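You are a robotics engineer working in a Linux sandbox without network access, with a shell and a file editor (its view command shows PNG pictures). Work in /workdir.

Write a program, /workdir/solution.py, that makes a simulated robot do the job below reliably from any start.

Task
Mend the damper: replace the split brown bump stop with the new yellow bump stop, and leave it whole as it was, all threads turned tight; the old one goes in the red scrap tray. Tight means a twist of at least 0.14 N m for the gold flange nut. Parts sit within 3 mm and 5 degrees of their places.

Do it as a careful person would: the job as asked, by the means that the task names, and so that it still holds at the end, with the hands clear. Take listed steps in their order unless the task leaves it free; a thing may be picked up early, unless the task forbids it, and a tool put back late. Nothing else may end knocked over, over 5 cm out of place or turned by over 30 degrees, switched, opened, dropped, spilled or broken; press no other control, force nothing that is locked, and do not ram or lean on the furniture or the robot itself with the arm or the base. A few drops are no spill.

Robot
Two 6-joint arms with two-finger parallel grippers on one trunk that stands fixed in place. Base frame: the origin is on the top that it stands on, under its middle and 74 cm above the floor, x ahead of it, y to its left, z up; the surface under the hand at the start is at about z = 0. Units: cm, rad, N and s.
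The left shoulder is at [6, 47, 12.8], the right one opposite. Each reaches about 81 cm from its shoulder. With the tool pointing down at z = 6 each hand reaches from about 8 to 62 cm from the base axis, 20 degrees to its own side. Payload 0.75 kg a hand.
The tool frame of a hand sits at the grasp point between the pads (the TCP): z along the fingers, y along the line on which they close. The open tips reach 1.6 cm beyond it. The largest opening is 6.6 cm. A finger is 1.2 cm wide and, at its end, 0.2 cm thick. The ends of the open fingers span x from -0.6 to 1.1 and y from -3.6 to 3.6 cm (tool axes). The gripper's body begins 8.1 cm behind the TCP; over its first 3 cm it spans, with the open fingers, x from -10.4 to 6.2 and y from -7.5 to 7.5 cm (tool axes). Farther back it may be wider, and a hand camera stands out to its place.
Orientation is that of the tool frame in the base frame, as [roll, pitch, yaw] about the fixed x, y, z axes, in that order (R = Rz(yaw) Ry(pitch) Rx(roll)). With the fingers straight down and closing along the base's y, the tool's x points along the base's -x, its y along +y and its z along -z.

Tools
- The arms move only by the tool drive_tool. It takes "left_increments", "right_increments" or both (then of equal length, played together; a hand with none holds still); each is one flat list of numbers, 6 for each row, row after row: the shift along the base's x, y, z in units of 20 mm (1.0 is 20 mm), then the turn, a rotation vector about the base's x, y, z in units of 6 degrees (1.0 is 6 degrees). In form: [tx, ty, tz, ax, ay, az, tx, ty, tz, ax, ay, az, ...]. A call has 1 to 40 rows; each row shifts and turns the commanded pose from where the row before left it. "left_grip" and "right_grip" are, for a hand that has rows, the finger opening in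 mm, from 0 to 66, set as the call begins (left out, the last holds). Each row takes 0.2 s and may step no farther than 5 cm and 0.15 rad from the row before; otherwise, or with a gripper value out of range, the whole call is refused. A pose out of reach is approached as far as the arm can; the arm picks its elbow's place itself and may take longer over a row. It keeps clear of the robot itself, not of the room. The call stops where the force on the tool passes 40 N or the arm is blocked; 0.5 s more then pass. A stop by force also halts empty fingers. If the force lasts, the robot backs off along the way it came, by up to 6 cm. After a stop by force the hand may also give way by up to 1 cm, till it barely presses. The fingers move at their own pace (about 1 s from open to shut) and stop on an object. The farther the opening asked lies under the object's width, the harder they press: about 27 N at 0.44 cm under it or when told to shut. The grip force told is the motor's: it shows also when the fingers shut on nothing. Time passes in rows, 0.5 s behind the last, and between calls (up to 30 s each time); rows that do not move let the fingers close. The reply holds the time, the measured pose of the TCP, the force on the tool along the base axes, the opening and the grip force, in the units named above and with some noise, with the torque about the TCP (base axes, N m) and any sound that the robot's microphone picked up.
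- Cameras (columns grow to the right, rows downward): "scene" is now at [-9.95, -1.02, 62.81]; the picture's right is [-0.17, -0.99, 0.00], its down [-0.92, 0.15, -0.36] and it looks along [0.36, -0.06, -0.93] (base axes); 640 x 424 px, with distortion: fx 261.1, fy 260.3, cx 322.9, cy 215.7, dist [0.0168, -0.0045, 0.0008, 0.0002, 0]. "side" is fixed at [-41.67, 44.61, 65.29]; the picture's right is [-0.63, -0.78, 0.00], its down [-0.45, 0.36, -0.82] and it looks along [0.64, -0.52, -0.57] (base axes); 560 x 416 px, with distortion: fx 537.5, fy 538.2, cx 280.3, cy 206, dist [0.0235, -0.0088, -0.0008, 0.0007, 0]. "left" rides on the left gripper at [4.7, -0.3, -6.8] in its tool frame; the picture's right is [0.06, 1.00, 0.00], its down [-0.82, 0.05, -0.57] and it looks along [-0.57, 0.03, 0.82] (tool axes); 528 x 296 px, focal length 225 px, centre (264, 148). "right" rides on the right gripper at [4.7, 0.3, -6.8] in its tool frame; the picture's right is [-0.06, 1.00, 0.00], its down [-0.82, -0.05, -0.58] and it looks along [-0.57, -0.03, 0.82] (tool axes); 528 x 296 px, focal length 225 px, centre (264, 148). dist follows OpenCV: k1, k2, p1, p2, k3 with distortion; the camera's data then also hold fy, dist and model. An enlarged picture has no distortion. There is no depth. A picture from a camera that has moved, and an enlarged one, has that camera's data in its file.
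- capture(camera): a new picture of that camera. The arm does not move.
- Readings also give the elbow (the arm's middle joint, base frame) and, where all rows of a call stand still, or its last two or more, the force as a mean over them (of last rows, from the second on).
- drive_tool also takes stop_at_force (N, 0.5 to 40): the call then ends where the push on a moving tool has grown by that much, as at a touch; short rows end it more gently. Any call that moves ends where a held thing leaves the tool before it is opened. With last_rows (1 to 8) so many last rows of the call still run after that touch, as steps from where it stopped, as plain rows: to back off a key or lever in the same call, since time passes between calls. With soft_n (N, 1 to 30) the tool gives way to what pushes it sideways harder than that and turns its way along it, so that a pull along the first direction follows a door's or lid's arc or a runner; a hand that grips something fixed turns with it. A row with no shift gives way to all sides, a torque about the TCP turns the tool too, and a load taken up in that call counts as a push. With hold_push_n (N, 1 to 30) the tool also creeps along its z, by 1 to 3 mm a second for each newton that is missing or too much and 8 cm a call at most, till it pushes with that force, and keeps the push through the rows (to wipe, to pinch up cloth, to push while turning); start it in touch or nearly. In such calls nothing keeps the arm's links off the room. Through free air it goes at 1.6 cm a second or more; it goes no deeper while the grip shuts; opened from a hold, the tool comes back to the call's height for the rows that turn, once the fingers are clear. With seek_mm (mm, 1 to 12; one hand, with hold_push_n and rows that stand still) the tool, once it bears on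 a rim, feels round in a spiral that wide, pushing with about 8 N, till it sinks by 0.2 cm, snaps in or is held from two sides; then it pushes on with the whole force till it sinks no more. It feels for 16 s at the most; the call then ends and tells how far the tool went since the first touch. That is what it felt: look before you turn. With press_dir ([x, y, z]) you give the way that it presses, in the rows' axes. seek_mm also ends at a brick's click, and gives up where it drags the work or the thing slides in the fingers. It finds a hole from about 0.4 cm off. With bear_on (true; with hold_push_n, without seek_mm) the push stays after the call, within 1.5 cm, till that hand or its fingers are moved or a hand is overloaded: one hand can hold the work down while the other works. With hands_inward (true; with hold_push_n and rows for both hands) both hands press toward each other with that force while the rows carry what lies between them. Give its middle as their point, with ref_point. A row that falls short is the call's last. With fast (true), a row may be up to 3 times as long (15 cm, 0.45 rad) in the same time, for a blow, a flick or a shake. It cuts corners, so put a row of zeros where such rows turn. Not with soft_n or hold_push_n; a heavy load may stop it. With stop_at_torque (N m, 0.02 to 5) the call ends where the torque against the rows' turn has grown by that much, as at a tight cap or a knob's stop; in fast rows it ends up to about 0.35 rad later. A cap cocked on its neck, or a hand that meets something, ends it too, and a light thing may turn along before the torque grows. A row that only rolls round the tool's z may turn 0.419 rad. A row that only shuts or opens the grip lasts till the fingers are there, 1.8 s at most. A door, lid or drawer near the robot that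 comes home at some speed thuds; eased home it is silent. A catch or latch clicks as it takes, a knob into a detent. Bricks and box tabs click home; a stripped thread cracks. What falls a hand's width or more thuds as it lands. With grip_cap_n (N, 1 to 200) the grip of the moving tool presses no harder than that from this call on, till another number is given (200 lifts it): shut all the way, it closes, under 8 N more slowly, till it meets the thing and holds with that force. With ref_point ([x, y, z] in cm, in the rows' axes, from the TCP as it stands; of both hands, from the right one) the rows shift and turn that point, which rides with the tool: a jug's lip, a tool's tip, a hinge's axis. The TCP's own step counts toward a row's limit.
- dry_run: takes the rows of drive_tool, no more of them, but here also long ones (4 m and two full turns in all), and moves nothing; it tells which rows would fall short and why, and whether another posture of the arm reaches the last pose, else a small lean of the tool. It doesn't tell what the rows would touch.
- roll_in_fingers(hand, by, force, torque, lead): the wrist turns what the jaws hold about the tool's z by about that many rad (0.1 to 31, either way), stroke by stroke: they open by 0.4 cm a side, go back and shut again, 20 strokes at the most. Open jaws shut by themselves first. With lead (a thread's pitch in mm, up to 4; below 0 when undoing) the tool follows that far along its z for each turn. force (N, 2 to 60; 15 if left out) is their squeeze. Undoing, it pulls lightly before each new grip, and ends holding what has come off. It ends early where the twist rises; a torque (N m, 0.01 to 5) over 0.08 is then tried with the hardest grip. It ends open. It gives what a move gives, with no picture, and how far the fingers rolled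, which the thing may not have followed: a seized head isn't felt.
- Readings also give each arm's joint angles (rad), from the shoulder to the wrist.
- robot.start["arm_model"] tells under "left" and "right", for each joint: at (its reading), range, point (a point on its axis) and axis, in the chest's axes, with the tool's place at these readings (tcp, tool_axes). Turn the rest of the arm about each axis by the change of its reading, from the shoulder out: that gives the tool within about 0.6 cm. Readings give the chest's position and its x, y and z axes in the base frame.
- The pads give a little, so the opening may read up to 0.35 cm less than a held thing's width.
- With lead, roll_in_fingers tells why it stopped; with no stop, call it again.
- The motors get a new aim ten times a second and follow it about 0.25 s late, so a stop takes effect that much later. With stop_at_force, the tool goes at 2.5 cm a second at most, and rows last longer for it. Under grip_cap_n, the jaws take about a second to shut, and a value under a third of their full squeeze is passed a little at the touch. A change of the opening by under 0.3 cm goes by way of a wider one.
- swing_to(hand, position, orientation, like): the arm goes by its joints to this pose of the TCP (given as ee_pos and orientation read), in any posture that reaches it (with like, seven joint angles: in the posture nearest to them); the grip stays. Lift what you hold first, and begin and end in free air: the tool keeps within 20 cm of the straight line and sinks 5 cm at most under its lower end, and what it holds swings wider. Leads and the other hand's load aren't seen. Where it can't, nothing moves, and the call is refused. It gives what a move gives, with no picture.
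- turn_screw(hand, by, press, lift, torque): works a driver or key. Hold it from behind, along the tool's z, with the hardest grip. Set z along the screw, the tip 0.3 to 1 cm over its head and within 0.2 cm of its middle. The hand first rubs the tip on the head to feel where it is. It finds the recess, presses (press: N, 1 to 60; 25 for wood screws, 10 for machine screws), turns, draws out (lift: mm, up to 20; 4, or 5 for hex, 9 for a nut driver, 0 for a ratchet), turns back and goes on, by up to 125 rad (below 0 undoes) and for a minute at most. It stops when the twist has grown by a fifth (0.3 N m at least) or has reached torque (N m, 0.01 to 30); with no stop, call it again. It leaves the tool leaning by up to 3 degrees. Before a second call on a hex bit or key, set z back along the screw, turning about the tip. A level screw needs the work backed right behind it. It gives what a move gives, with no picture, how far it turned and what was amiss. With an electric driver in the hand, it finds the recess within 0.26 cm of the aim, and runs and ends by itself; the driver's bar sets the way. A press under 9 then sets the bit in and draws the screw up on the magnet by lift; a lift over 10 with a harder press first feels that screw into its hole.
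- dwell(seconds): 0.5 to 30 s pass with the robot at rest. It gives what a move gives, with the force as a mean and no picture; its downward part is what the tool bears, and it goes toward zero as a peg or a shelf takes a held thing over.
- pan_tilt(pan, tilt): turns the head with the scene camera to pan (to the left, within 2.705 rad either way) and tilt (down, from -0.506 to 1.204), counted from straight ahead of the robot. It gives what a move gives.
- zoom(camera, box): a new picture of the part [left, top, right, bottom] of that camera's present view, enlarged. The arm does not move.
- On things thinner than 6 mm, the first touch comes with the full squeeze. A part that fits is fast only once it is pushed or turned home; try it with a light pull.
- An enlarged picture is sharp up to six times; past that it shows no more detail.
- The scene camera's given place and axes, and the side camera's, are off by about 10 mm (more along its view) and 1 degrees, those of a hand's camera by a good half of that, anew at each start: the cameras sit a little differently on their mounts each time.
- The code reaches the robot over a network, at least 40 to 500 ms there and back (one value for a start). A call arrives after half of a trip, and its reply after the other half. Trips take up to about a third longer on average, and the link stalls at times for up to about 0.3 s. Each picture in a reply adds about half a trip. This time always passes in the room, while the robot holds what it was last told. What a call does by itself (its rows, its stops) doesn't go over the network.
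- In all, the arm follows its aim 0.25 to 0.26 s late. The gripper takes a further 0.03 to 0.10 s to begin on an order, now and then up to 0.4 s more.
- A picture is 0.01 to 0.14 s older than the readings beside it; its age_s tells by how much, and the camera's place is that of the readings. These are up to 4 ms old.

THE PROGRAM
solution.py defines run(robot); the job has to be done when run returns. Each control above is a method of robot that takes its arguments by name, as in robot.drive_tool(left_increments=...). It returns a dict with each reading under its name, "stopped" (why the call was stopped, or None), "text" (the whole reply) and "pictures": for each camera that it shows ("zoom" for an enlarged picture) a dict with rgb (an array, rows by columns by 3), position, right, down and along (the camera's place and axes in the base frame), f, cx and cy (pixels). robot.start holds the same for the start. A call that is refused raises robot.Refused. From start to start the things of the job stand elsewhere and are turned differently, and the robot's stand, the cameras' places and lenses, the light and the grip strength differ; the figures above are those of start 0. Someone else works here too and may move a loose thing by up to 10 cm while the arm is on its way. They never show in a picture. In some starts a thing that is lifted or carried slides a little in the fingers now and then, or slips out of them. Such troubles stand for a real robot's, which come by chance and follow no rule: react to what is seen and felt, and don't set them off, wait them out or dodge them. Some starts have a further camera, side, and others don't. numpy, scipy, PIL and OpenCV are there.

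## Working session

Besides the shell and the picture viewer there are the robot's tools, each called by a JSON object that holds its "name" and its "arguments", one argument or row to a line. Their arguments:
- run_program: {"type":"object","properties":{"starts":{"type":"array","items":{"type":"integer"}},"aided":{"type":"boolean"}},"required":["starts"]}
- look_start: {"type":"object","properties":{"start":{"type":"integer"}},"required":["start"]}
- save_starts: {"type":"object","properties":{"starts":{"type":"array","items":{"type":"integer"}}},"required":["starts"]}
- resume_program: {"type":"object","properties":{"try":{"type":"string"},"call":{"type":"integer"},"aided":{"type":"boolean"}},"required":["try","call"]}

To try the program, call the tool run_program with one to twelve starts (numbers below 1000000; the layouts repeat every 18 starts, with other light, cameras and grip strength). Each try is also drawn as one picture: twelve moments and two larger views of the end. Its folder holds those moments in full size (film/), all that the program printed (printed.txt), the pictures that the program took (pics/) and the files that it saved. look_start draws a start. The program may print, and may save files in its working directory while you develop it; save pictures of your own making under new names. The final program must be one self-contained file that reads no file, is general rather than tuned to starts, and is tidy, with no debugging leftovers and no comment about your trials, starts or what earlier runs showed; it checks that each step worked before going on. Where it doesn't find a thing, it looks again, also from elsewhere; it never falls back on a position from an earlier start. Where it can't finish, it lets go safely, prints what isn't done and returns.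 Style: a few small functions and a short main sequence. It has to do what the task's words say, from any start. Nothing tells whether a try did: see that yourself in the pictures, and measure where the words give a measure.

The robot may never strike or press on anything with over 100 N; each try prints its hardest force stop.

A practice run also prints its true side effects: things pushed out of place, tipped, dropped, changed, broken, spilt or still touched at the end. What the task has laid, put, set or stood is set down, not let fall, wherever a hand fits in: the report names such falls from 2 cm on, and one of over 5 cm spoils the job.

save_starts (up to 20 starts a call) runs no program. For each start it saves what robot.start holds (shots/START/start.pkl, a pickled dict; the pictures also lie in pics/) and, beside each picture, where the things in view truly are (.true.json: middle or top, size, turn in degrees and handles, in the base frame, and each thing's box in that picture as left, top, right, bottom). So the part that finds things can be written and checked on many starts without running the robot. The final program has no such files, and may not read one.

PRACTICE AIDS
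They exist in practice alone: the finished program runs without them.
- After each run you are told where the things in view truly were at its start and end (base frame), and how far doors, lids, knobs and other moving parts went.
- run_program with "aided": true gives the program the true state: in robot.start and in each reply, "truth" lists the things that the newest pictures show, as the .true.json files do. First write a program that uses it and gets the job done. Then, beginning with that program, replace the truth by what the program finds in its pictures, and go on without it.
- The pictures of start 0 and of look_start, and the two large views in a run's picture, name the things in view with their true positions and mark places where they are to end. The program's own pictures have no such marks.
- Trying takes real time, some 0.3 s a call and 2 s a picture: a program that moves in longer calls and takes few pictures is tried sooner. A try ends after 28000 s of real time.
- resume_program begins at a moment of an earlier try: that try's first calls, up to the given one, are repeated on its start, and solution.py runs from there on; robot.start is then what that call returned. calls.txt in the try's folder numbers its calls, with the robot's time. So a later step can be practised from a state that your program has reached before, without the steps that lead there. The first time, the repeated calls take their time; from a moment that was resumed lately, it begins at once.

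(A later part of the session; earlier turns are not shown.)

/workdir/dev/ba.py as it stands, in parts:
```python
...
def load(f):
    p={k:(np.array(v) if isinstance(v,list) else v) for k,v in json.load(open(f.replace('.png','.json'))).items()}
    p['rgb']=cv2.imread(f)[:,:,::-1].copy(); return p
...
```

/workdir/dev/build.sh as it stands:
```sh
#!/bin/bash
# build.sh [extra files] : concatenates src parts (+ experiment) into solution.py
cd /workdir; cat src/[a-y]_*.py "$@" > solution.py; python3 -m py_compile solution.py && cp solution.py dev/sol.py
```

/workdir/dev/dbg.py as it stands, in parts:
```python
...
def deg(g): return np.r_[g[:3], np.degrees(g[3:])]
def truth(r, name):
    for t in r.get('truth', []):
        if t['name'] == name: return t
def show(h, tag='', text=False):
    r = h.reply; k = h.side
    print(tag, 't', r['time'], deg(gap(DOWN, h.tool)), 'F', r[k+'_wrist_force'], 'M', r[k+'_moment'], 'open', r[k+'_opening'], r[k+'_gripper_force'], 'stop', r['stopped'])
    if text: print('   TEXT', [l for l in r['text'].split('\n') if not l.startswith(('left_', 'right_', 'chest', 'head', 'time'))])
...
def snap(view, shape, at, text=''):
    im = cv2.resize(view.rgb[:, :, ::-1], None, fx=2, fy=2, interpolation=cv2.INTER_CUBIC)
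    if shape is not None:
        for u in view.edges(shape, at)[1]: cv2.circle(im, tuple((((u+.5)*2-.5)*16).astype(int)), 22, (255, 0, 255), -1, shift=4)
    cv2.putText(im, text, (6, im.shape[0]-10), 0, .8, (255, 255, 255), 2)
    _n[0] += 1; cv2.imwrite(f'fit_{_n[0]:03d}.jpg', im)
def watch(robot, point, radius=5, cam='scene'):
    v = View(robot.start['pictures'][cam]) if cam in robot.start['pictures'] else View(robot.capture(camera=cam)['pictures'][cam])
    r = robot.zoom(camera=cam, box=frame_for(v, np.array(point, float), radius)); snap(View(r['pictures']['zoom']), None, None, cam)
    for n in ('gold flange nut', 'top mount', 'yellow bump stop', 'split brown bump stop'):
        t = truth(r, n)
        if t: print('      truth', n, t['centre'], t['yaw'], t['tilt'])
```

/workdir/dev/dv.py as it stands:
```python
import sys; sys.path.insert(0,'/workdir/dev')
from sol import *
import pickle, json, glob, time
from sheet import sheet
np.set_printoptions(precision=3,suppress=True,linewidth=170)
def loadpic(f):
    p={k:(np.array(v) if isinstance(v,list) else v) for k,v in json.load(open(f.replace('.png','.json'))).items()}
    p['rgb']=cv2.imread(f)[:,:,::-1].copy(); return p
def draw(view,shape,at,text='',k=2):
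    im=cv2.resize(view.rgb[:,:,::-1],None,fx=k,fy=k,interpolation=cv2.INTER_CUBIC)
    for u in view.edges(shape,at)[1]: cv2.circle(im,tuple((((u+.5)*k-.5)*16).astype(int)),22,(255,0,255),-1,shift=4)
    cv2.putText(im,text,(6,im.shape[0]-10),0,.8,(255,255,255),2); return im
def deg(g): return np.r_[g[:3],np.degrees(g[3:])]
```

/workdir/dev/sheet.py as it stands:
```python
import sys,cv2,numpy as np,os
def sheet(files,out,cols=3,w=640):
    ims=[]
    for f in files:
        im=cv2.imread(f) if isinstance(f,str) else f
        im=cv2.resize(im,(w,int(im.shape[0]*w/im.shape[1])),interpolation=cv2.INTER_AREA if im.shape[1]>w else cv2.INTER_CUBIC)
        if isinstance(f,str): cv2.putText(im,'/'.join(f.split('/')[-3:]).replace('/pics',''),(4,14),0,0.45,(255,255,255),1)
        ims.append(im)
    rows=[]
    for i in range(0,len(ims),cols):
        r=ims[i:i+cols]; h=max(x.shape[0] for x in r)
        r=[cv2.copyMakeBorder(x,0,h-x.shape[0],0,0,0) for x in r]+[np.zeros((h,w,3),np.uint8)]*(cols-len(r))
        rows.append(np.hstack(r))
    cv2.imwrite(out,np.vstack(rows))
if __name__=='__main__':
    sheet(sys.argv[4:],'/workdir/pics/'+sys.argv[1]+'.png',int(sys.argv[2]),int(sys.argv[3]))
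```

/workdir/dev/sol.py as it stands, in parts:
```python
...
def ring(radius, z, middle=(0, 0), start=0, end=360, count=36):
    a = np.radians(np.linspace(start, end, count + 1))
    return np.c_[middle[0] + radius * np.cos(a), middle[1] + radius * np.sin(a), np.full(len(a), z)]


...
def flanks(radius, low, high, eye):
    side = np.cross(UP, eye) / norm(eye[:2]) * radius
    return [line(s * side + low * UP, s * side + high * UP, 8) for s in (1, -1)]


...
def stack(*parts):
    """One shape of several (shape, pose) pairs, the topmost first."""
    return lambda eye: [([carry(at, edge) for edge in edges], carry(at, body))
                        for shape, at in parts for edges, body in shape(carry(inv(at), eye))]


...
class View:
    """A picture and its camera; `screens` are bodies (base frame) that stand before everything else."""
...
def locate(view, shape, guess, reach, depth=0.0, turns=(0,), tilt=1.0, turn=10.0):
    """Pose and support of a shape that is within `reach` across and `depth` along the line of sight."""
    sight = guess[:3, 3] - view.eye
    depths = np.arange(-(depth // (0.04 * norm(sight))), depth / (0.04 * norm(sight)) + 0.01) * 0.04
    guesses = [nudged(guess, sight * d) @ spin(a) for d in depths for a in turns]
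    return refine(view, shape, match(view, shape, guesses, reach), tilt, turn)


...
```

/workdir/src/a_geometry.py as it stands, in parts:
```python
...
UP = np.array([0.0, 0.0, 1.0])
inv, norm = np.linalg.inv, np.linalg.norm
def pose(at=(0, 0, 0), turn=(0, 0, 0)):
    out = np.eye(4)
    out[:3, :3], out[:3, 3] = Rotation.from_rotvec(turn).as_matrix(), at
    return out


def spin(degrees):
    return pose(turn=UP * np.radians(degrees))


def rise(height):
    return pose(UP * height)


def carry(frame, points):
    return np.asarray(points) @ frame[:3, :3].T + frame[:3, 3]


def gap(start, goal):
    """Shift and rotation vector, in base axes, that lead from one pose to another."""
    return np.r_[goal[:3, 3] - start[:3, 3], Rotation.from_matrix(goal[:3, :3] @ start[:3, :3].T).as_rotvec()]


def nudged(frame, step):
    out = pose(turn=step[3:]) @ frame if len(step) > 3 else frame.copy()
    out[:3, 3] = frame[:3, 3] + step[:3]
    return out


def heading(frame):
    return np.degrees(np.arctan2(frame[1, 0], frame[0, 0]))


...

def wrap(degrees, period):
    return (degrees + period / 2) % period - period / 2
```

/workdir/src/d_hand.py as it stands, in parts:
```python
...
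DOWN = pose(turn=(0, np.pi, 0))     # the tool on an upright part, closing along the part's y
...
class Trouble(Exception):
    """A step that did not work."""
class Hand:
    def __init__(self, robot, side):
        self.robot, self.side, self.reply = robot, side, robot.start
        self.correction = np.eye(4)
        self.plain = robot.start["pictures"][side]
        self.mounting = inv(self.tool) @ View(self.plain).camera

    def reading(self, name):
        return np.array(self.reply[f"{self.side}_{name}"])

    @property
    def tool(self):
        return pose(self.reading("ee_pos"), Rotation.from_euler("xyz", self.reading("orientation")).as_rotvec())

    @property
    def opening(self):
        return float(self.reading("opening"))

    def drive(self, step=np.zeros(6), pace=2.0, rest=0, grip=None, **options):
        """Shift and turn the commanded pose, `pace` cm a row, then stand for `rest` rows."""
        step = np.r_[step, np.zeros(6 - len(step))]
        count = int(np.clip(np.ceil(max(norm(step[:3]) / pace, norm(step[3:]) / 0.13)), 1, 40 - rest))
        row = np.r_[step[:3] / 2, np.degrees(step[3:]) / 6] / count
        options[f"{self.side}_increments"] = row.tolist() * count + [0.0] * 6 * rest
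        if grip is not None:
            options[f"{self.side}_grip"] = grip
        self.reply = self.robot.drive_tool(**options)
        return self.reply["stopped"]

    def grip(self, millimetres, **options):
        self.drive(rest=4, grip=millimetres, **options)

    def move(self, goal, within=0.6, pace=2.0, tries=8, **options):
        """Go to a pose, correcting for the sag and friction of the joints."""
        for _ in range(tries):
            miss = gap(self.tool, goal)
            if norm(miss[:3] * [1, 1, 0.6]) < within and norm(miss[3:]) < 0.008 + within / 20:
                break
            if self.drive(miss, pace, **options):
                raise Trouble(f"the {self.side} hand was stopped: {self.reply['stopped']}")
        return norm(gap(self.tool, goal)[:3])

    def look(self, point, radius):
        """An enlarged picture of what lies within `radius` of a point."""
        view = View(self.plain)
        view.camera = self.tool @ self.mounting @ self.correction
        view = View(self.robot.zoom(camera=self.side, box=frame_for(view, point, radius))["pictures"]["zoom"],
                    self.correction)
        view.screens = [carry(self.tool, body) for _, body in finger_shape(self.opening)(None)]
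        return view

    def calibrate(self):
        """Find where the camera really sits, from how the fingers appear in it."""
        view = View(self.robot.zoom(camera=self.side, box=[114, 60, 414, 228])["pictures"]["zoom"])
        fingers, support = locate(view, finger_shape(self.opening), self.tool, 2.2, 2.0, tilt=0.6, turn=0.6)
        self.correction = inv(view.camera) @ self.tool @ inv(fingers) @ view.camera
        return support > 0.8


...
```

```bash
cd /workdir && python3 - <<'E'
import re
s=open('src/d_hand.py').read()
s=s.replace('''        self.correction = np.eye(4)
        self.plain''','''        self.correction = np.eye(4)     # from the camera's given place to its true one
        self.aim = DOWN                 # the orientation last commanded
        self.plain''')
old=s[s.index('    def drive('):s.index('    def look(')]
new='''    @property
    def wrist(self):
        return self.reading("joint angles")[-1]

    def drive(self, step=(0, 0, 0), pace=2.0, swing=0.13, rest=0, grip=None, **options):
        """Shift and turn the commanded pose, by `pace` cm and `swing` rad a row, then stand for `rest` rows."""
        step = np.r_[step, np.zeros(6 - len(step))]
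        count = int(np.clip(np.ceil(max(norm(step[:3]) / pace, norm(step[3:]) / swing)), 1, 40 - rest))
        row = np.r_[step[:3] / 2, np.degrees(step[3:]) / 6] / count
        options[f"{self.side}_increments"] = row.tolist() * count + [0.0] * 6 * rest
        if grip is not None:
            options[f"{self.side}_grip"] = grip
        self.reply = self.robot.drive_tool(**options)
        self.aim = self.tool if self.reply["stopped"] else nudged(self.aim, step)
        return self.reply["stopped"]

    def grip(self, millimetres):
        self.drive(rest=4, grip=millimetres)

    def roll(self, angle, swing=0.4, **options):
        """Turn about the fingers' own axis; a positive angle is clockwise from behind the hand."""
        return self.drive(np.r_[0, 0, 0, self.aim[:3, 2] * angle], swing=swing, **options)

    def press(self, force, seconds, way=None, **options):
        """Creep on until the tool pushes with `force`; gives how far it went."""
        before, way = self.tool[:3, 3], self.tool[:3, 2] if way is None else way
        self.drive(rest=int(seconds * 5) - 1, hold_push_n=force, press_dir=way.tolist(), **options)
        return (self.tool[:3, 3] - before) @ way

    def move(self, goal, within=0.6, pace=2.0, tries=8, **options):
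        """Go to a pose, correcting for the sag and friction of the joints; gives what is left of the way."""
        twist = wrap(self.wrist + gap(self.tool, goal)[3:] @ self.tool[:3, 2], 2 * np.pi) - self.wrist
        if abs(twist) > 1.5:
            self.roll(twist)
        for _ in range(tries):
            miss = gap(self.tool, goal)
            if norm(miss[:3] * [1, 1, 0.6]) < within and norm(miss[3:]) < 0.008 + within / 20:
                break
            if self.drive(miss, pace, **options):
                raise Trouble(f"the {self.side} hand was stopped: {self.reply['stopped']}")
        return norm(gap(self.tool, goal)[:3])

'''
s=s.replace(old,new)
open('src/d_hand.py','w').write(s)
s=open('src/a_geometry.py').read()
s=s.replace('''def wrap(degrees, period):
    return (degrees + period / 2) % period - period / 2''','''def wrap(angle, period):
    return (angle + period / 2) % period - period / 2''')
open('src/a_geometry.py','w').write(s)
E
cat >> dev/dbg.py <<'E'
class Counting:
    """dev only: counts calls, remembers the newest truth"""
    def __init__(self, robot, n=0): self._r, self.n, self.start, self.Refused, self.truth = robot, n, robot.start, robot.Refused, {}; self.note(robot.start)
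    def note(self, r):
        for t in r.get('truth', []) or []: self.truth[t['name']] = t
    def __getattr__(self, k):
        f = getattr(self._r, k)
        def call(**a):
            r = f(**a); self.n += 1; self.note(r); return r
        return call
def tr(robot, *names):
    for n in names:
        for k, t in robot.truth.items():
            if n in k and 'centre' in t: print('      truth', k, t['centre'], t['yaw'], t['tilt'])
import os, copy
def checkpoint(robot, tag, **state):
    out = {k: ({a: b for a, b in v.__dict__.items() if a != 'robot' and not callable(b)} if hasattr(v, '__dict__') else v) for k, v in state.items()}
    pickle.dump((robot.n, out), open(f'state_{tag}.pkl', 'wb')); print('CHECKPOINT', tag, 'call', robot.n)
def restore(robot, path):
    robot.n, out = pickle.load(open(path, 'rb')); return out
def rehand(robot, d):
    h = Hand.__new__(Hand); h.__dict__.update(d); h.robot = robot; return h
E
cat > dev/e7.py <<'E'
def rel(R, at):
    m = inv(at) @ R.tool
    return np.r_[m[:3, 3], np.degrees(m[:2, 2])]
def run(robot):
    robot = Counting(robot)
    R, L = Hand(robot, 'right'), Hand(robot, 'left')
    c = np.array(truth(robot.start, 'gold flange nut')['centre']) * [1, 1, 0]
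    L.move(pose([22, 30, 26]) @ DOWN, 2)
    print(R.calibrate(), L.calibrate())
    whole = stack((nut_shape, rise(.4)), (mount_shape, rise(-2)), (foot_shape, rise(-10))); top = pose(c) @ rise(10)
    R.move(top @ rise(9) @ DOWN, grip=28)
    for h, reach in ((9, 3), (5, 1)):
        R.move(top @ rise(h) @ DOWN, 0.3, pace=1)
        v = R.look(top[:3, 3] - UP * 1.5, 5.5)
        top, sup = locate(v, whole, top, reach, reach / 2, tilt=6, turn=6)
    base = top @ rise(-10); nut = rise(10.4); rest = stack((mount_shape, rise(8)), (foot_shape, np.eye(4)))
    for k in range(8):
        now = heading(inv(base @ nut) @ R.tool @ inv(DOWN))
        want = now - np.degrees(2.9 - R.wrist); yaw = np.ceil(want / 60) * 60
        R.roll(np.radians(now - yaw))
        for i in range(3):
            e = R.move(base @ nut @ spin(yaw) @ rise(1.95) @ DOWN, .1, pace=1, tries=10)
            v = R.look(carry(base, [0, 0, 9]), 5.5)
            n, s2 = locate(v, nut_shape, base @ nut, .4, .4, turns=(-20, -10, 0, 10, 20, 30), tilt=.3)
            v.screens.append(carry(n, ring(1.1, .2)))
            v.screens.append(carry(n, ring(1.1, 1.1)))
            base, s1 = locate(v, rest, base, .5, 0, tilt=1, turn=2)
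            m = inv(base) @ n; nut = rise(m[2, 3]) @ spin(heading(m))
            print(k, 'err', round(e, 2), 'nut', m[:3, 3], round(heading(m), 1), round(s1, 2), round(s2, 2), 'tool', rel(R, base @ nut), 'q7', R.wrist, R.reply['time'])
            if norm(gap(R.tool, base @ nut @ spin(yaw) @ rise(1.95) @ DOWN)[:3]) < .2: break
        R.grip(0)
        a = -2.9 - R.wrist
        R.roll(a); print('     ', rel(R, base), R.reply['right_wrist_force'], R.opening)
        nut = nut @ spin(-np.degrees(a)) @ rise(-a / 2 / np.pi * .15)
        if k < 7: R.grip(28)
    R.drive(base[:3, 2] * 3, pace=.5); show(R, 'up')
    R.move(base @ rise(16) @ DOWN); show(R, 'neutral')
    v = R.look(R.tool[:3, 3] - UP * 1.4, 2.5); n, s = locate(v, nut_shape, R.tool @ inv(DOWN) @ rise(-1.95), .5, .5, tilt=3); snap(v, nut_shape, n); print('held', deg(gap(np.eye(4), inv(R.tool @ inv(DOWN)) @ n)), s)
    v = R.look(carry(base, [0, 0, 10.4]), 2); snap(v, None, None)
    spot = base.copy(); spot[:2, 3] = 12, -27
    R.move(spot @ rise(16) @ DOWN, 1); R.move(spot @ rise(4.5) @ DOWN, .5); show(R, 'over')
    print('pressed', R.press(3, 4)); show(R, 'pressed', True)
    R.grip(28); show(R, 'open'); R.drive(UP * 5); v = R.look(spot[:3, 3], 4); n, s = locate(v, nut_shape, spot, 2, 1.5, turns=(-20, -10, 0, 10, 20, 30), tilt=3); snap(v, nut_shape, n); print('parked', deg(gap(spot, n)), s); tr(robot, 'nut')
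    nut = n
    R.move(spot @ rise(17) @ DOWN, 1, grip=66)
    for h in (17, 13.5, 10.6):
        R.move(base @ rise(h) @ DOWN, .2, pace=2 if h > 16 else 1)
        v = R.look(carry(base, [0, 0, 9]), 5.5); base, s = locate(v, rest, base, 1.5, .5, tilt=2, turn=3); snap(v, rest, base); print(h, s, rel(R, base))
    R.move(base @ rise(10.6) @ DOWN, .1, pace=1)
    checkpoint(robot, 'mount', R=R, L=L, base=base, nut=nut)
    R.grip(0); show(R, 'grip mount')
    for j in range(3):
        R.drive(base[:3, 2] * 1.7, pace=.5); show(R, ' lift')
    v = R.look(R.tool[:3, 3] - UP * 1.4, 5); n, s = locate(v, mount_shape, R.tool @ inv(DOWN) @ rise(-2.6), .5, .5, tilt=3); snap(v, mount_shape, n); print('held', deg(gap(np.eye(4), inv(R.tool @ inv(DOWN)) @ n)), s); tr(robot, 'mount')
    snap(R.look(carry(base, [0, 0, 3]), 7), None, None)
    spot = base.copy(); spot[:2, 3] = 19, -30
    R.move(base @ rise(17) @ DOWN, .5); R.move(spot @ rise(17) @ DOWN, 1); R.move(spot @ rise(5) @ DOWN, .5); show(R, 'over')
    print('pressed', R.press(3, 4)); show(R, 'pressed', True)
    R.grip(66); R.drive(UP * 5); v = R.look(spot[:3, 3], 6); mount, s = locate(v, mount_shape, spot, 2, 1.5, tilt=3); snap(v, mount_shape, mount); print('parked', deg(gap(spot, mount)), s); tr(robot, 'mount')
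    R.move(spot @ rise(17) @ DOWN, 1)
    for dx, h in ((0, 17), (0, 13.5), (-4, 13.5)):
        R.move(base @ pose([dx, 0, h]) @ DOWN, .3); snap(R.look(carry(base, [0, 0, 6]), 7), None, None); snap(R.look(carry(base, [0, 0, 9.5]), 2.5), None, None)
    R.move(base @ rise(17) @ DOWN, 1); R.move(spot @ rise(20) @ DOWN, 1)
    watch(robot, c + [0, 0, 6], 7, cam='side'); watch(robot, c + [0, 0, 6], 7)
    checkpoint(robot, 'old', R=R, L=L, base=base, nut=nut, mount=mount)
E
dev/build.sh dev/dbg.py dev/e7.py
```

```text
(no output)
```

{"name": "run_program", "arguments": {
  "starts": [0],
  "aided": true
}}

```text
start 0: the program ran to its end; ended at 197 s after 143 calls; force stops 0; side effects: none; picture: runs/010_start0/film.png
truly, at the start (base frame, cm): yellow bump stop middle [25.5, -19.5, 2.8], turned -28.0 degrees; top mount middle [18.0, 0.0, 9.2], turned -90.0 degrees; gold flange nut middle [18.0, 0.0, 10.9], turned -90.0 degrees; split brown bump stop middle [18.0, 0.0, 4.6], turned -90.0 degrees; scrap top [19.5, 24.0, 0.4], turned -90.0 degrees; leaflet middle [45.5, -11.2, 13.3], turned -74.0 degrees; red scrap tray middle [19.5, 24.0, 1.8], turned -90.0 degrees
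truly, at the end (base frame, cm): yellow bump stop middle [25.5, -19.5, 2.8], turned -28.0 degrees; top mount middle [18.8, -30.4, 1.2], turned -89.0 degrees; gold flange nut middle [11.8, -27.4, 0.6], turned -90.0 degrees; split brown bump stop middle [18.0, 0.0, 4.6], turned -90.0 degrees; scrap top [19.5, 24.0, 0.4], turned -90.0 degrees; red scrap tray middle [19.5, 24.0, 1.8], turned -90.0 degrees; leaflet middle [45.5, -11.2, 13.3], turned -74.0 degrees; carton of spacers middle [50.5, 52.0, 2.1], turned -83.0 degrees
0.1, -2.5, -2.3] M [0.14, -0.01, -0.05] open 1.62 26.7 stop None
neutral t 132.7 [17.89  0.17 15.25  0.11  0.97 -2.56] F [1.7, 3.8, 0.9] M [-0.1, 0.04, -0.02] open 1.62 27.0 stop None
held [ 0.06 -0.01 -2.12 -0.49  0.74 -0.1 ] 0.7321428571428571
over t 138.6 [ 12.1  -27.36   4.61   1.2    0.65  -3.42] F [0.3, 0.1, 1.8] M [-0.18, 0.02, 0.02] open 1.62 26.6 stop None
pressed 1.5711596432445503
pressed t 143.2 [ 12.01 -27.33   3.04   1.09   0.77  -3.19] F [0.1, -0.2, 1.4] M [-0.14, 0.0, 0.03] open 1.62 27.2 stop None
   TEXT ["right joints allow a turn about the tool's z of: [1.745, -4.363]"]
open t 145.1 [ 11.97 -27.38   2.95   1.03   0.77  -3.19] F [-0.8, 0.8, 1.0] M [-0.11, 0.0, 0.01] open 2.8 0.1 stop None
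parked [-0.62 -0.01  0.17  0.15 -0.28  0.23] 0.8690476190476191
      truth gold flange nut [11.8, -27.4, 0.6] -90.0 0
17 1.0 [ 0.01  0.07 17.06 -0.29  0.07]
13.5 1.0 [-0.09  0.03 13.39  0.11 -0.23]
10.6 0.995049504950495 [-0.06 -0.   10.64 -0.01  0.58]
CHECKPOINT mount call 113
grip mount t 161.2 [17.69  0.22 10.32  1.25  0.48 -3.19] F [-0.9, -3.9, 2.3] M [0.09, -0.04, 0.0] open 4.76 27.0 stop None
 lift t 162.7 [17.69  0.24 11.1   0.51  0.67 -3.07] F [-0.2, 0.1, -3.8] M [0.19, -0.06, 0.0] open 4.76 27.2 stop None
 lift t 164.1 [17.69  0.26 12.25  0.11  0.8  -3.13] F [-0.5, 3.0, -5.4] M [0.23, -0.08, -0.02] open 4.76 27.0 stop None
 lift t 165.5 [17.65  0.19 13.65 -0.58  0.99 -3.01] F [1.5, 2.5, -3.3] M [0.17, -0.04, 0.0] open 4.76 26.9 stop None
held [ 0.08 -0.01 -2.5  -0.33 -0.23 -0.13] 0.9738562091503268
      truth top mount [18.0, -0.1, 12.5] -90.0 2
over t 173.8 [ 19.02 -30.06   4.96   0.67   0.21  -2.79] F [0.5, 0.3, -0.6] M [-0.1, 0.05, -0.01] open 4.76 26.6 stop None
pressed 1.7405903151880373
pressed t 178.4 [ 19.05 -29.99   3.22   0.67   0.21  -2.73] F [0.8, 0.6, -0.1] M [-0.08, 0.08, -0.06] open 4.76 27.0 stop None
   TEXT ["right joints allow a turn about the tool's z of: [2.094, -4.014]"]
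parked [-0.44 -0.    0.13  0.22 -0.98  0.23] 1.0
      truth top mount [18.8, -30.4, 1.2] -89.0 0
      truth gold flange nut [11.8, -27.4, 0.6] -90.0 0
      truth top mount [18.8, -30.4, 1.2] -89.0 0
      truth yellow bump stop [25.5, -19.5, 2.8] -28.0 0
      truth split brown bump stop [18.0, 0.0, 4.6] -90.0 0
      truth gold flange nut [11.8, -27.4, 0.6] -90.0 0
      truth top mount [18.8, -30.4, 1.2] -89.0 0
      truth yellow bump stop [25.5, -19.5, 2.8] -28.0 0
      truth split brown bump stop [18.0, 0.0, 4.6] -90.0 0
CHECKPOINT old call 143
```

```bash
cd /workdir; head -32 runs/010_start0/printed.txt; ls runs/010_start0; python3 dev/sheet.py a 3 660 runs/010_start0/fit_00[1-9].jpg; python3 dev/sheet.py b 3 660 runs/010_start0/fit_01*.jpg
```

```text
True True
0 err 0.16 nut [-0.01  0.09 10.55] 0.1 0.94 0.95 tool [ 0.05  0.05  1.67  0.21 -0.  ] q7 2.414 16.1
0 err 0.05 nut [-0.02  0.08 10.53] -0.2 0.94 0.96 tool [ 0.05 -0.02  1.94 -0.29 -0.1 ] q7 2.419 18.9
      [ 0.1   0.04 12.82 -0.66  0.43] [-1.3, 0.0, -1.7] 1.62
1 err 0.29 nut [-0.02  0.06 10.62] -55.8 0.94 0.87 tool [-0.18 -0.06  1.77 -0.14 -0.24] q7 2.344 38.0
1 err 0.08 nut [-0.03  0.08 10.66] -57.0 0.96 0.9 tool [ 0.09 -0.01  1.95  0.31 -0.12] q7 2.353 40.8
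      [ 0.06 -0.03 12.79  0.03  0.18] [1.1, 1.4, -0.4] 1.62
2 err 0.09 nut [-0.04  0.1  10.82] -117.1 0.94 0.85 tool [-0.    0.04  2.   -0.14  0.19] q7 2.351 55.9
      [ 0.11  0.03 12.75 -0.1  -0.24] [-0.2, -4.5, 0.5] 1.62
3 err 0.2 nut [-0.04  0.09 10.94] -176.8 0.94 0.79 tool [-0.1  -0.02  2.12 -0.01 -0.24] q7 2.353 75.2
      [ 0.09  0.04 13.17 -0.16  0.44] [0.1, -0.8, -2.6] 1.62
4 err 0.07 nut [-0.03  0.09 11.05] 122.7 0.94 0.8 tool [-0.03 -0.01  1.98  0.27 -0.18] q7 2.335 86.0
      [ 0.03 -0.02 13.21 -0.23  0.36] [-0.2, -3.2, -2.6] 1.62
5 err 0.04 nut [-0.02  0.08 11.16] 63.1 0.94 0.86 tool [-0.02  0.    1.94  0.44  0.33] q7 2.361 97.1
      [ 0.09  0.   13.25 -0.06  0.66] [0.5, -1.6, 0.6] 1.62
6 err 0.11 nut [-0.03  0.08 11.29] 2.5 0.95 0.94 tool [-0.04 -0.09  1.85  0.01  0.33] q7 2.327 107.9
      [ 0.06 -0.06 13.37 -0.24  0.58] [-0.4, -1.9, -0.7] 1.62
7 err 0.13 nut [-0.01  0.05 11.35] -56.5 0.94 0.83 tool [-0.05 -0.01  1.89 -0.13  0.19] q7 2.379 122.0
      [ 0.05 -0.03 13.23 -0.13  0.01] [-1.0, -2.4, 1.4] 1.62
up t 129.9 [  17.63    0.05   15.21   -1.56    0.32 -118.29] F [0.1, -2.5, -2.3] M [0.14, -0.01, -0.05] open 1.62 26.7 stop None
neutral t 132.7 [17.89  0.17 15.25  0.11  0.97 -2.56] F [1.7, 3.8, 0.9] M [-0.1, 0.04, -0.02] open 1.62 27.0 stop None
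held [ 0.06 -0.01 -2.12 -0.49  0.74 -0.1 ] 0.7321428571428571
over t 138.6 [ 12.1  -27.36   4.61   1.2    0.65  -3.42] F [0.3, 0.1, 1.8] M [-0.18, 0.02, 0.02] open 1.62 26.6 stop None
pressed 1.5711596432445503
pressed t 143.2 [ 12.01 -27.33   3.04   1.09   0.77  -3.19] F [0.1, -0.2, 1.4] M [-0.14, 0.0, 0.03] open 1.62 27.2 stop None
   TEXT ["right joints allow a turn about the tool's z of: [1.745, -4.363]"]
open t 145.1 [ 11.97 -27.38   2.95   1.03   0.77  -3.19] F [-0.8, 0.8, 1.0] M [-0.11, 0.0, 0.01] open 2.8 0.1 stop None
parked [-0.62 -0.01  0.17  0.15 -0.28  0.23] 0.8690476190476191
      truth gold flange nut [11.8, -27.4, 0.6] -90.0 0
17 1.0 [ 0.01  0.07 17.06 -0.29  0.07]
13.5 1.0 [-0.09  0.03 13.39  0.11 -0.23]
10.6 0.995049504950495 [-0.06 -0.   10.64 -0.01  0.58]
calls.txt
film
film.png
fit_001.jpg
fit_002.jpg
fit_003.jpg
fit_004.jpg
fit_005.jpg
fit_006.jpg
fit_007.jpg
fit_008.jpg
fit_009.jpg
fit_010.jpg
fit_011.jpg
fit_012.jpg
fit_013.jpg
fit_014.jpg
fit_015.jpg
fit_016.jpg
fit_017.jpg
pics
printed.txt
solution.py
state_mount.pkl
state_old.pkl
```

View /workdir/pics/a.png

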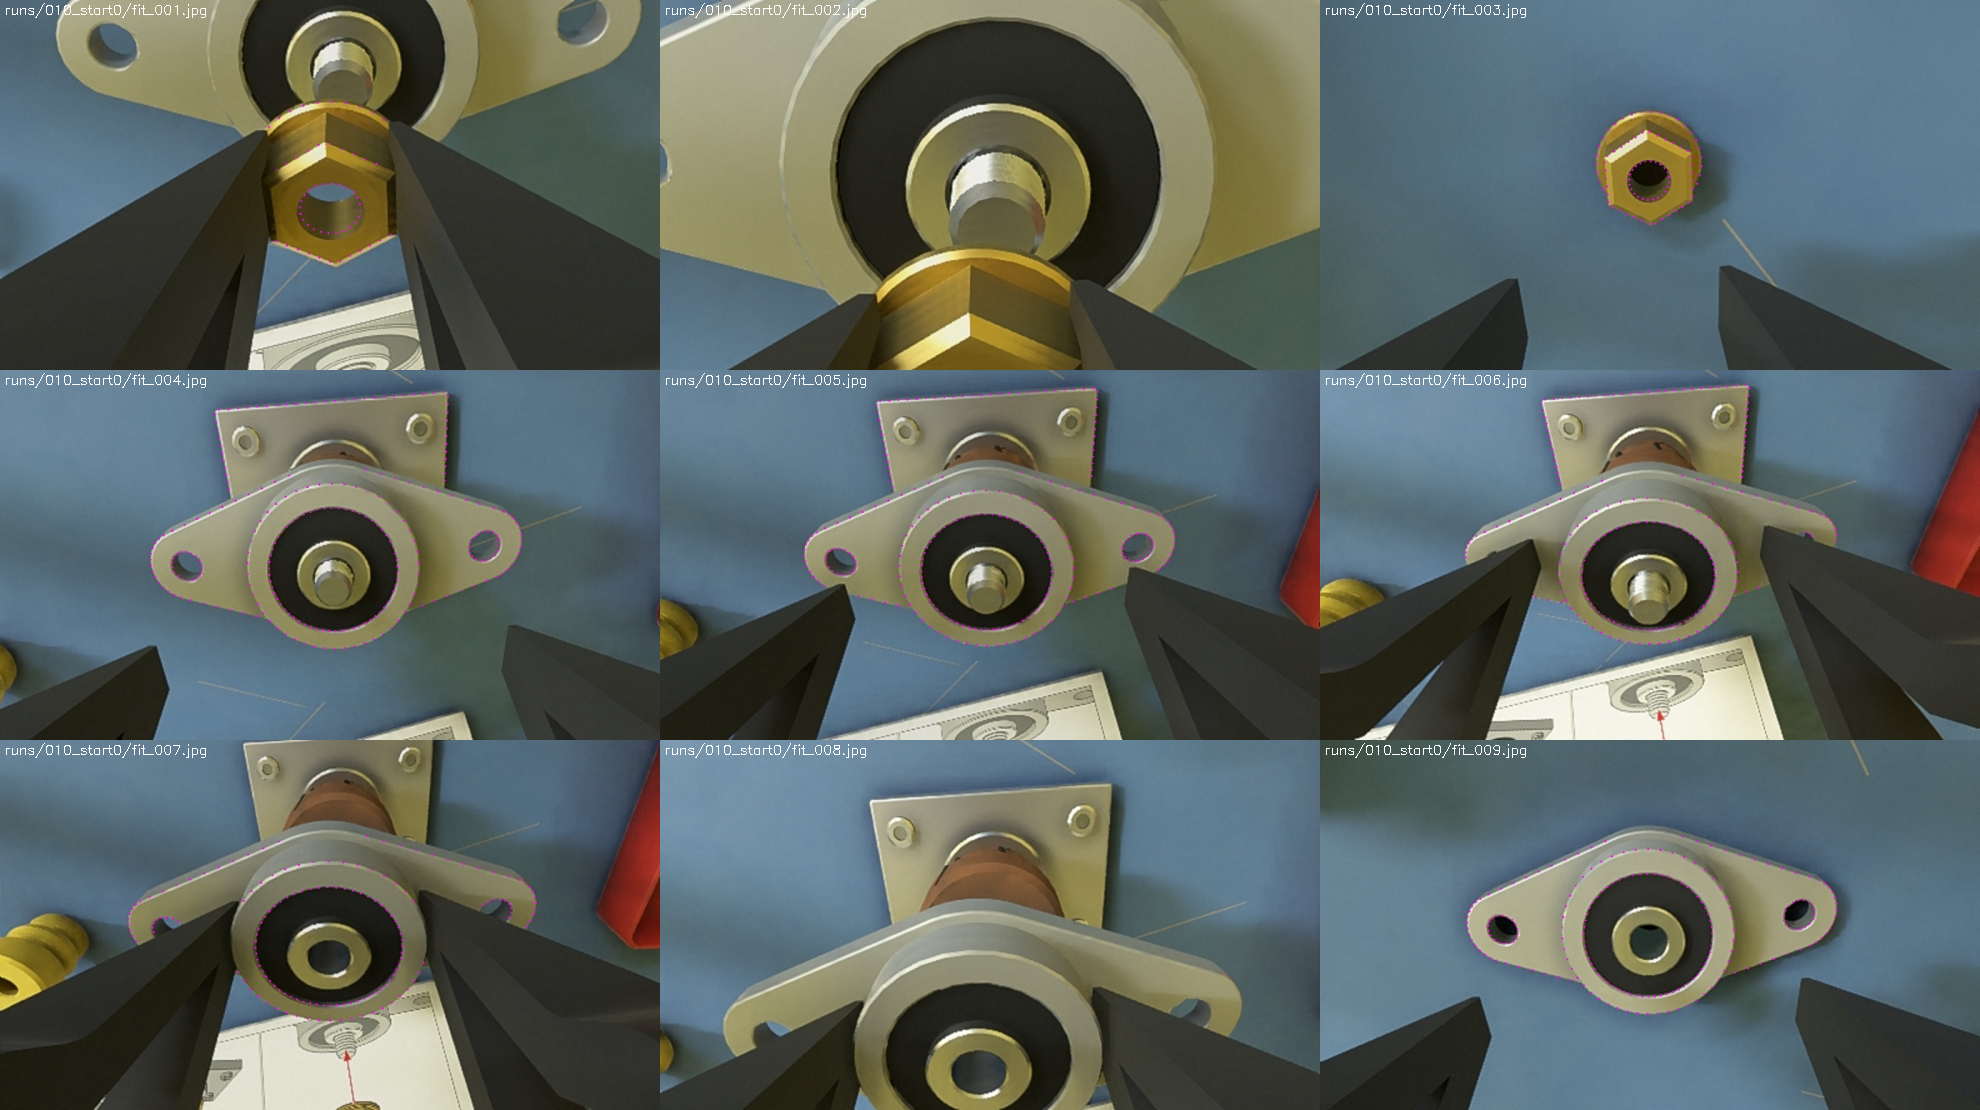

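View /workdir/pics/b.png

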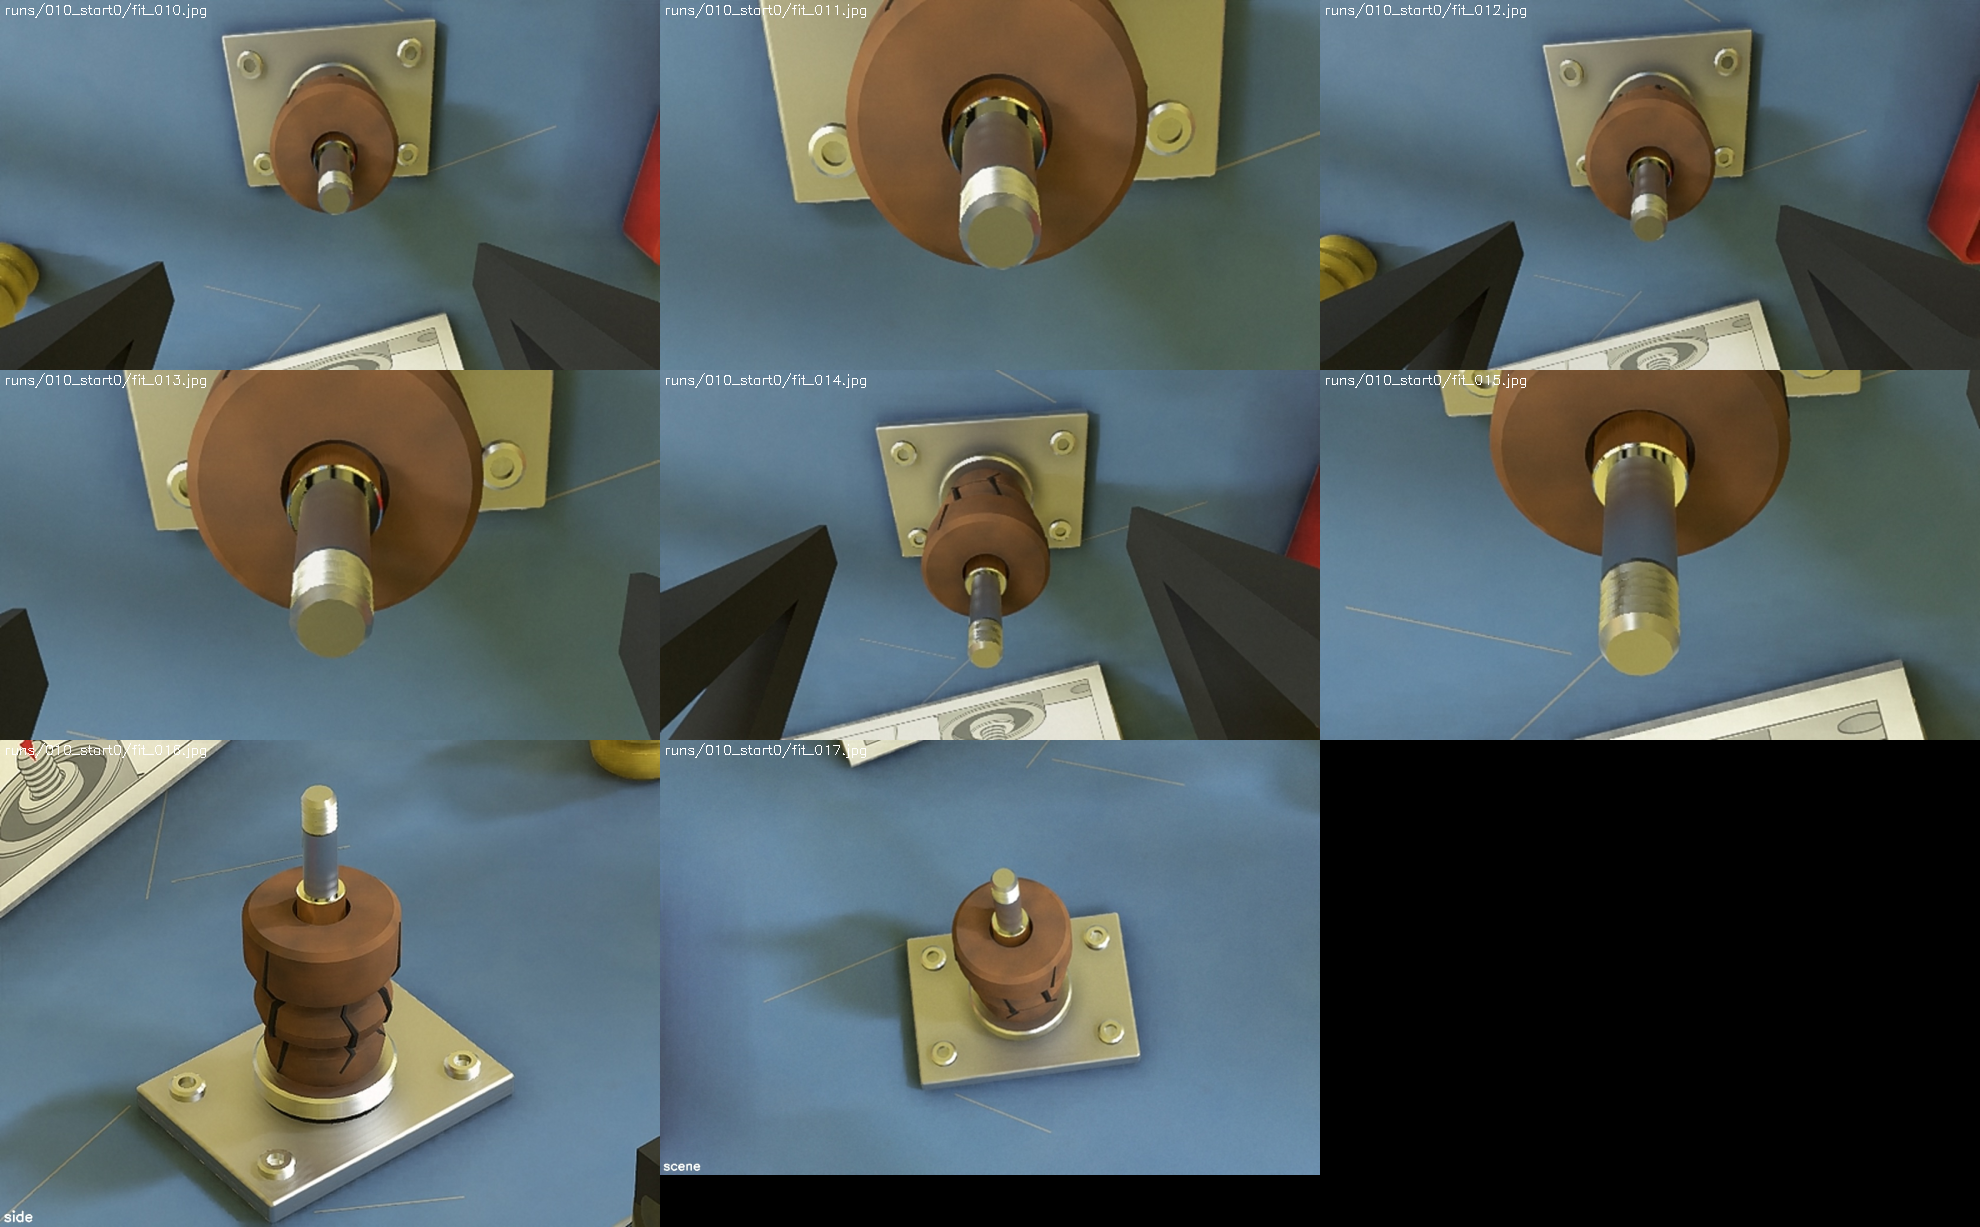

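```bash
cd /workdir && ls runs/010_start0/pics | tail -30; cat > dev/t2.py <<'E'
from dv import *
n,st=pickle.load(open('runs/010_start0/state_old.pkl','rb'))
C=st['R']['correction']; base=st['base']
fs=sorted(glob.glob('runs/010_start0/pics/*zoom*.png'))
print(fs[-10:])
def rod(eye):
    return [([ring(.29,11.5,count=16)]+flanks(.4,10.5,11.3,eye),np.r_[ring(.4,11.4),ring(.4,10.4)]),(flanks(.4,8.2,10.4,eye),np.r_[ring(.4,10.4),ring(.4,8)]),([ring(.6,8)],np.r_[ring(.6,8),ring(.6,7.3)])]
ims=[]
for i in (-8,-6,-4):
    v=View(loadpic(fs[i]),C); sh=stack((stop_shape,rise(1.8)),(foot_shape,np.eye(4)))
    v.screens=[carry(base,np.r_[ring(.6,11.5),ring(.7,7.3)])]
    b,s=locate(v,sh,base,1,.5,tilt=2,turn=3); print(deg(gap(base,b)),s); v.screens=[]
    full=stack((rod,np.eye(4)),(stop_shape,rise(1.8)),(foot_shape,np.eye(4)))
    cv2.imwrite(f'pics/t{i}a.png',draw(v,full,b)); v=View(loadpic(fs[i+1]),C); cv2.imwrite(f'pics/t{i}b.png',draw(v,full,b))
E
cd /workdir && PYTHONPATH=dev python3 dev/t2.py && python3 dev/sheet.py a 2 1000 pics/t-8a.png pics/t-8b.png pics/t-4a.png pics/t-4b.png
```

```text
124_zoom.json
124_zoom.png
128_zoom.json
128_zoom.png
134_zoom.json
134_zoom.png
137_zoom.json
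137_zoom.png
143_zoom.json
143_zoom.png
144_zoom.json
144_zoom.png
154_zoom.json
154_zoom.png
157_zoom.json
157_zoom.png
158_zoom.json
158_zoom.png
161_zoom.json
161_zoom.png
162_zoom.json
162_zoom.png
166_zoom.json
166_zoom.png
167_zoom.json
167_zoom.png
170_zoom.json
170_zoom.png
171_zoom.json
171_zoom.pngTraceback (most recent call last):
  File "/workdir/dev/t2.py", line 1, in <module>
    from dv import *
  File "/workdir/dev/dv.py", line 2, in <module>
    from sol import *
  File "/workdir/dev/sol.py", line 2, in <module>
    import cv2
ModuleNotFoundError: No module named 'cv2'
```

View /workdir/pics/a.png

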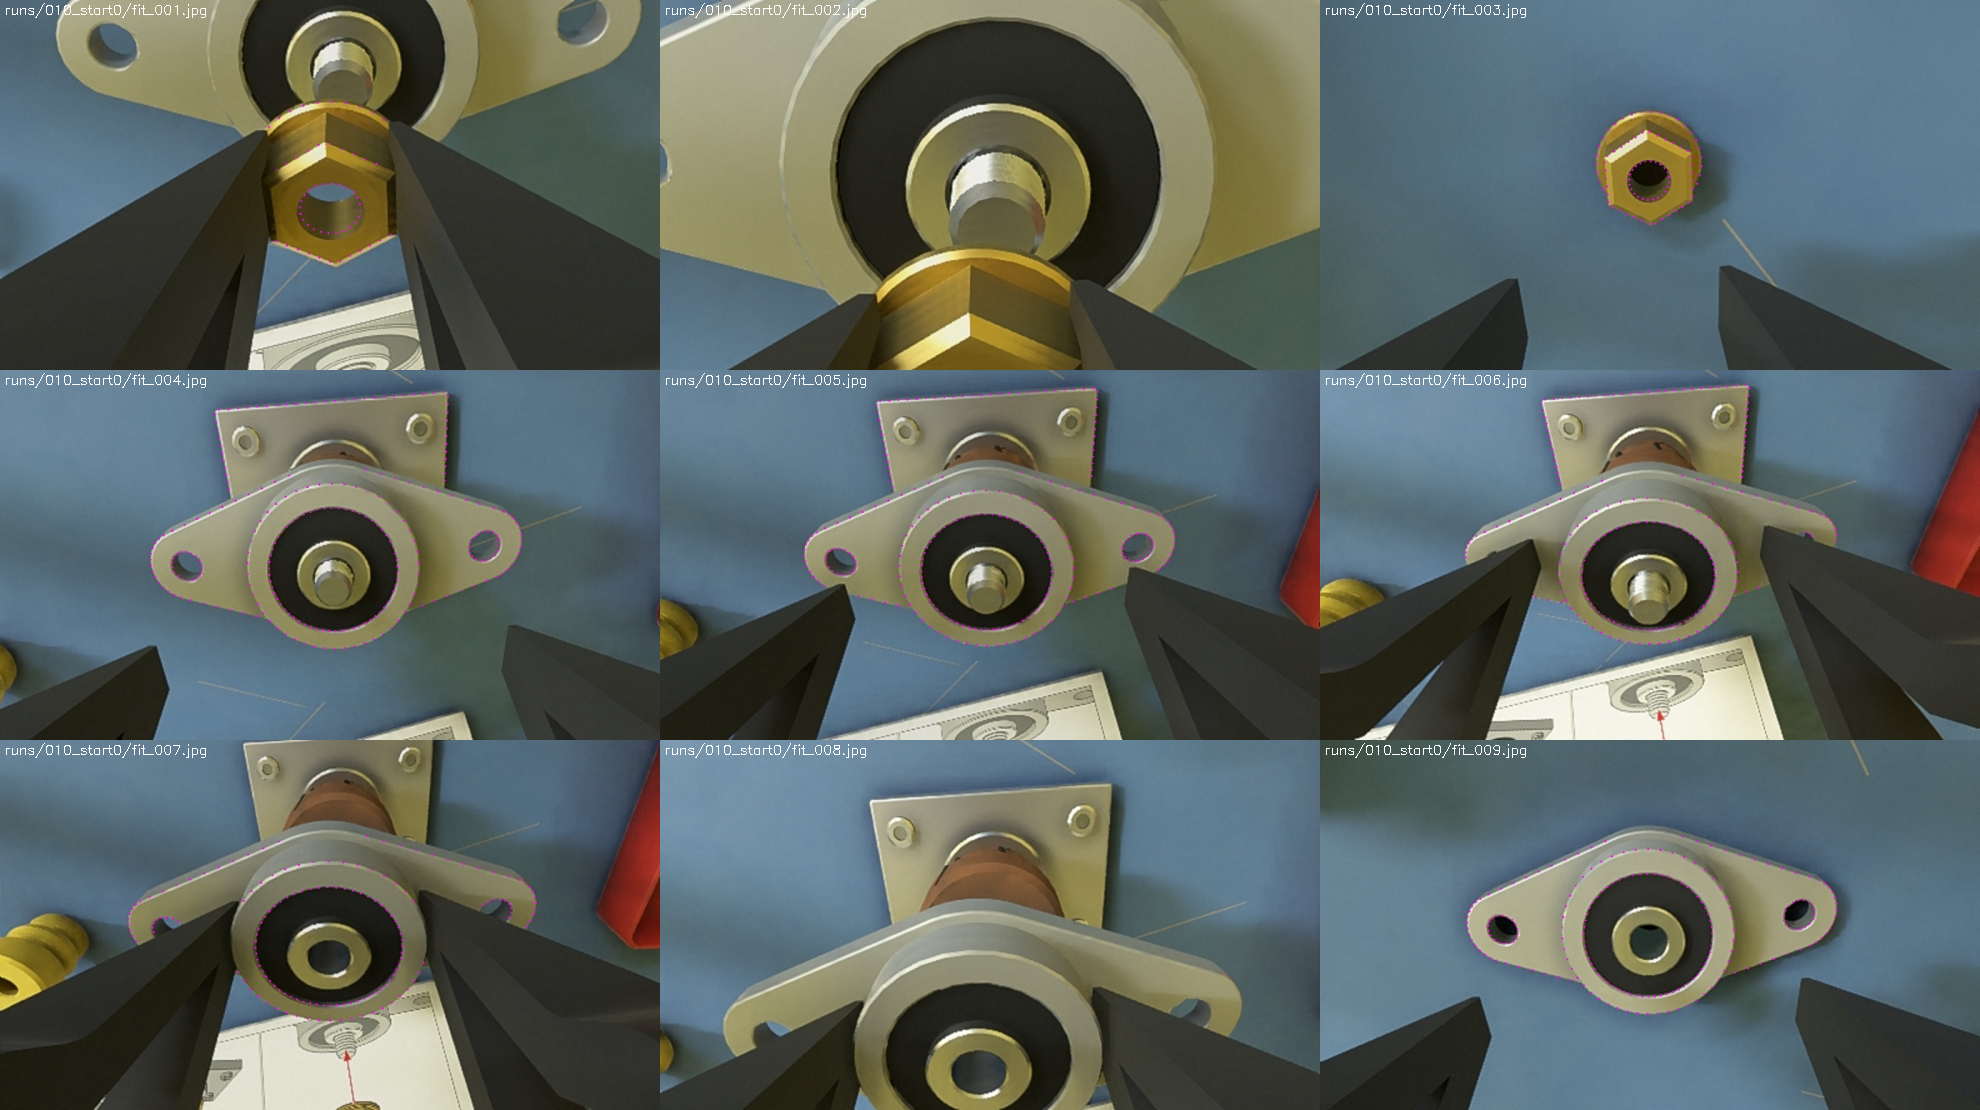

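```bash
cd /workdir; python3 dev/t2.py && python3 dev/sheet.py a 2 800 pics/t-8a.png pics/t-8b.png pics/t-4a.png pics/t-4b.png
```

```text
['runs/010_start0/pics/144_zoom.png', 'runs/010_start0/pics/154_zoom.png', 'runs/010_start0/pics/157_zoom.png', 'runs/010_start0/pics/158_zoom.png', 'runs/010_start0/pics/161_zoom.png', 'runs/010_start0/pics/162_zoom.png', 'runs/010_start0/pics/166_zoom.png', 'runs/010_start0/pics/167_zoom.png', 'runs/010_start0/pics/170_zoom.png', 'runs/010_start0/pics/171_zoom.png']
[-0.115  0.119  0.002 -0.384 -0.496  0.258] 0.8387096774193549
[-0.043  0.07   0.023 -0.273 -0.862  0.184] 0.8145695364238411
[-0.108 -0.156 -0.103 -0.325  0.005  0.001] 0.8145695364238411
```

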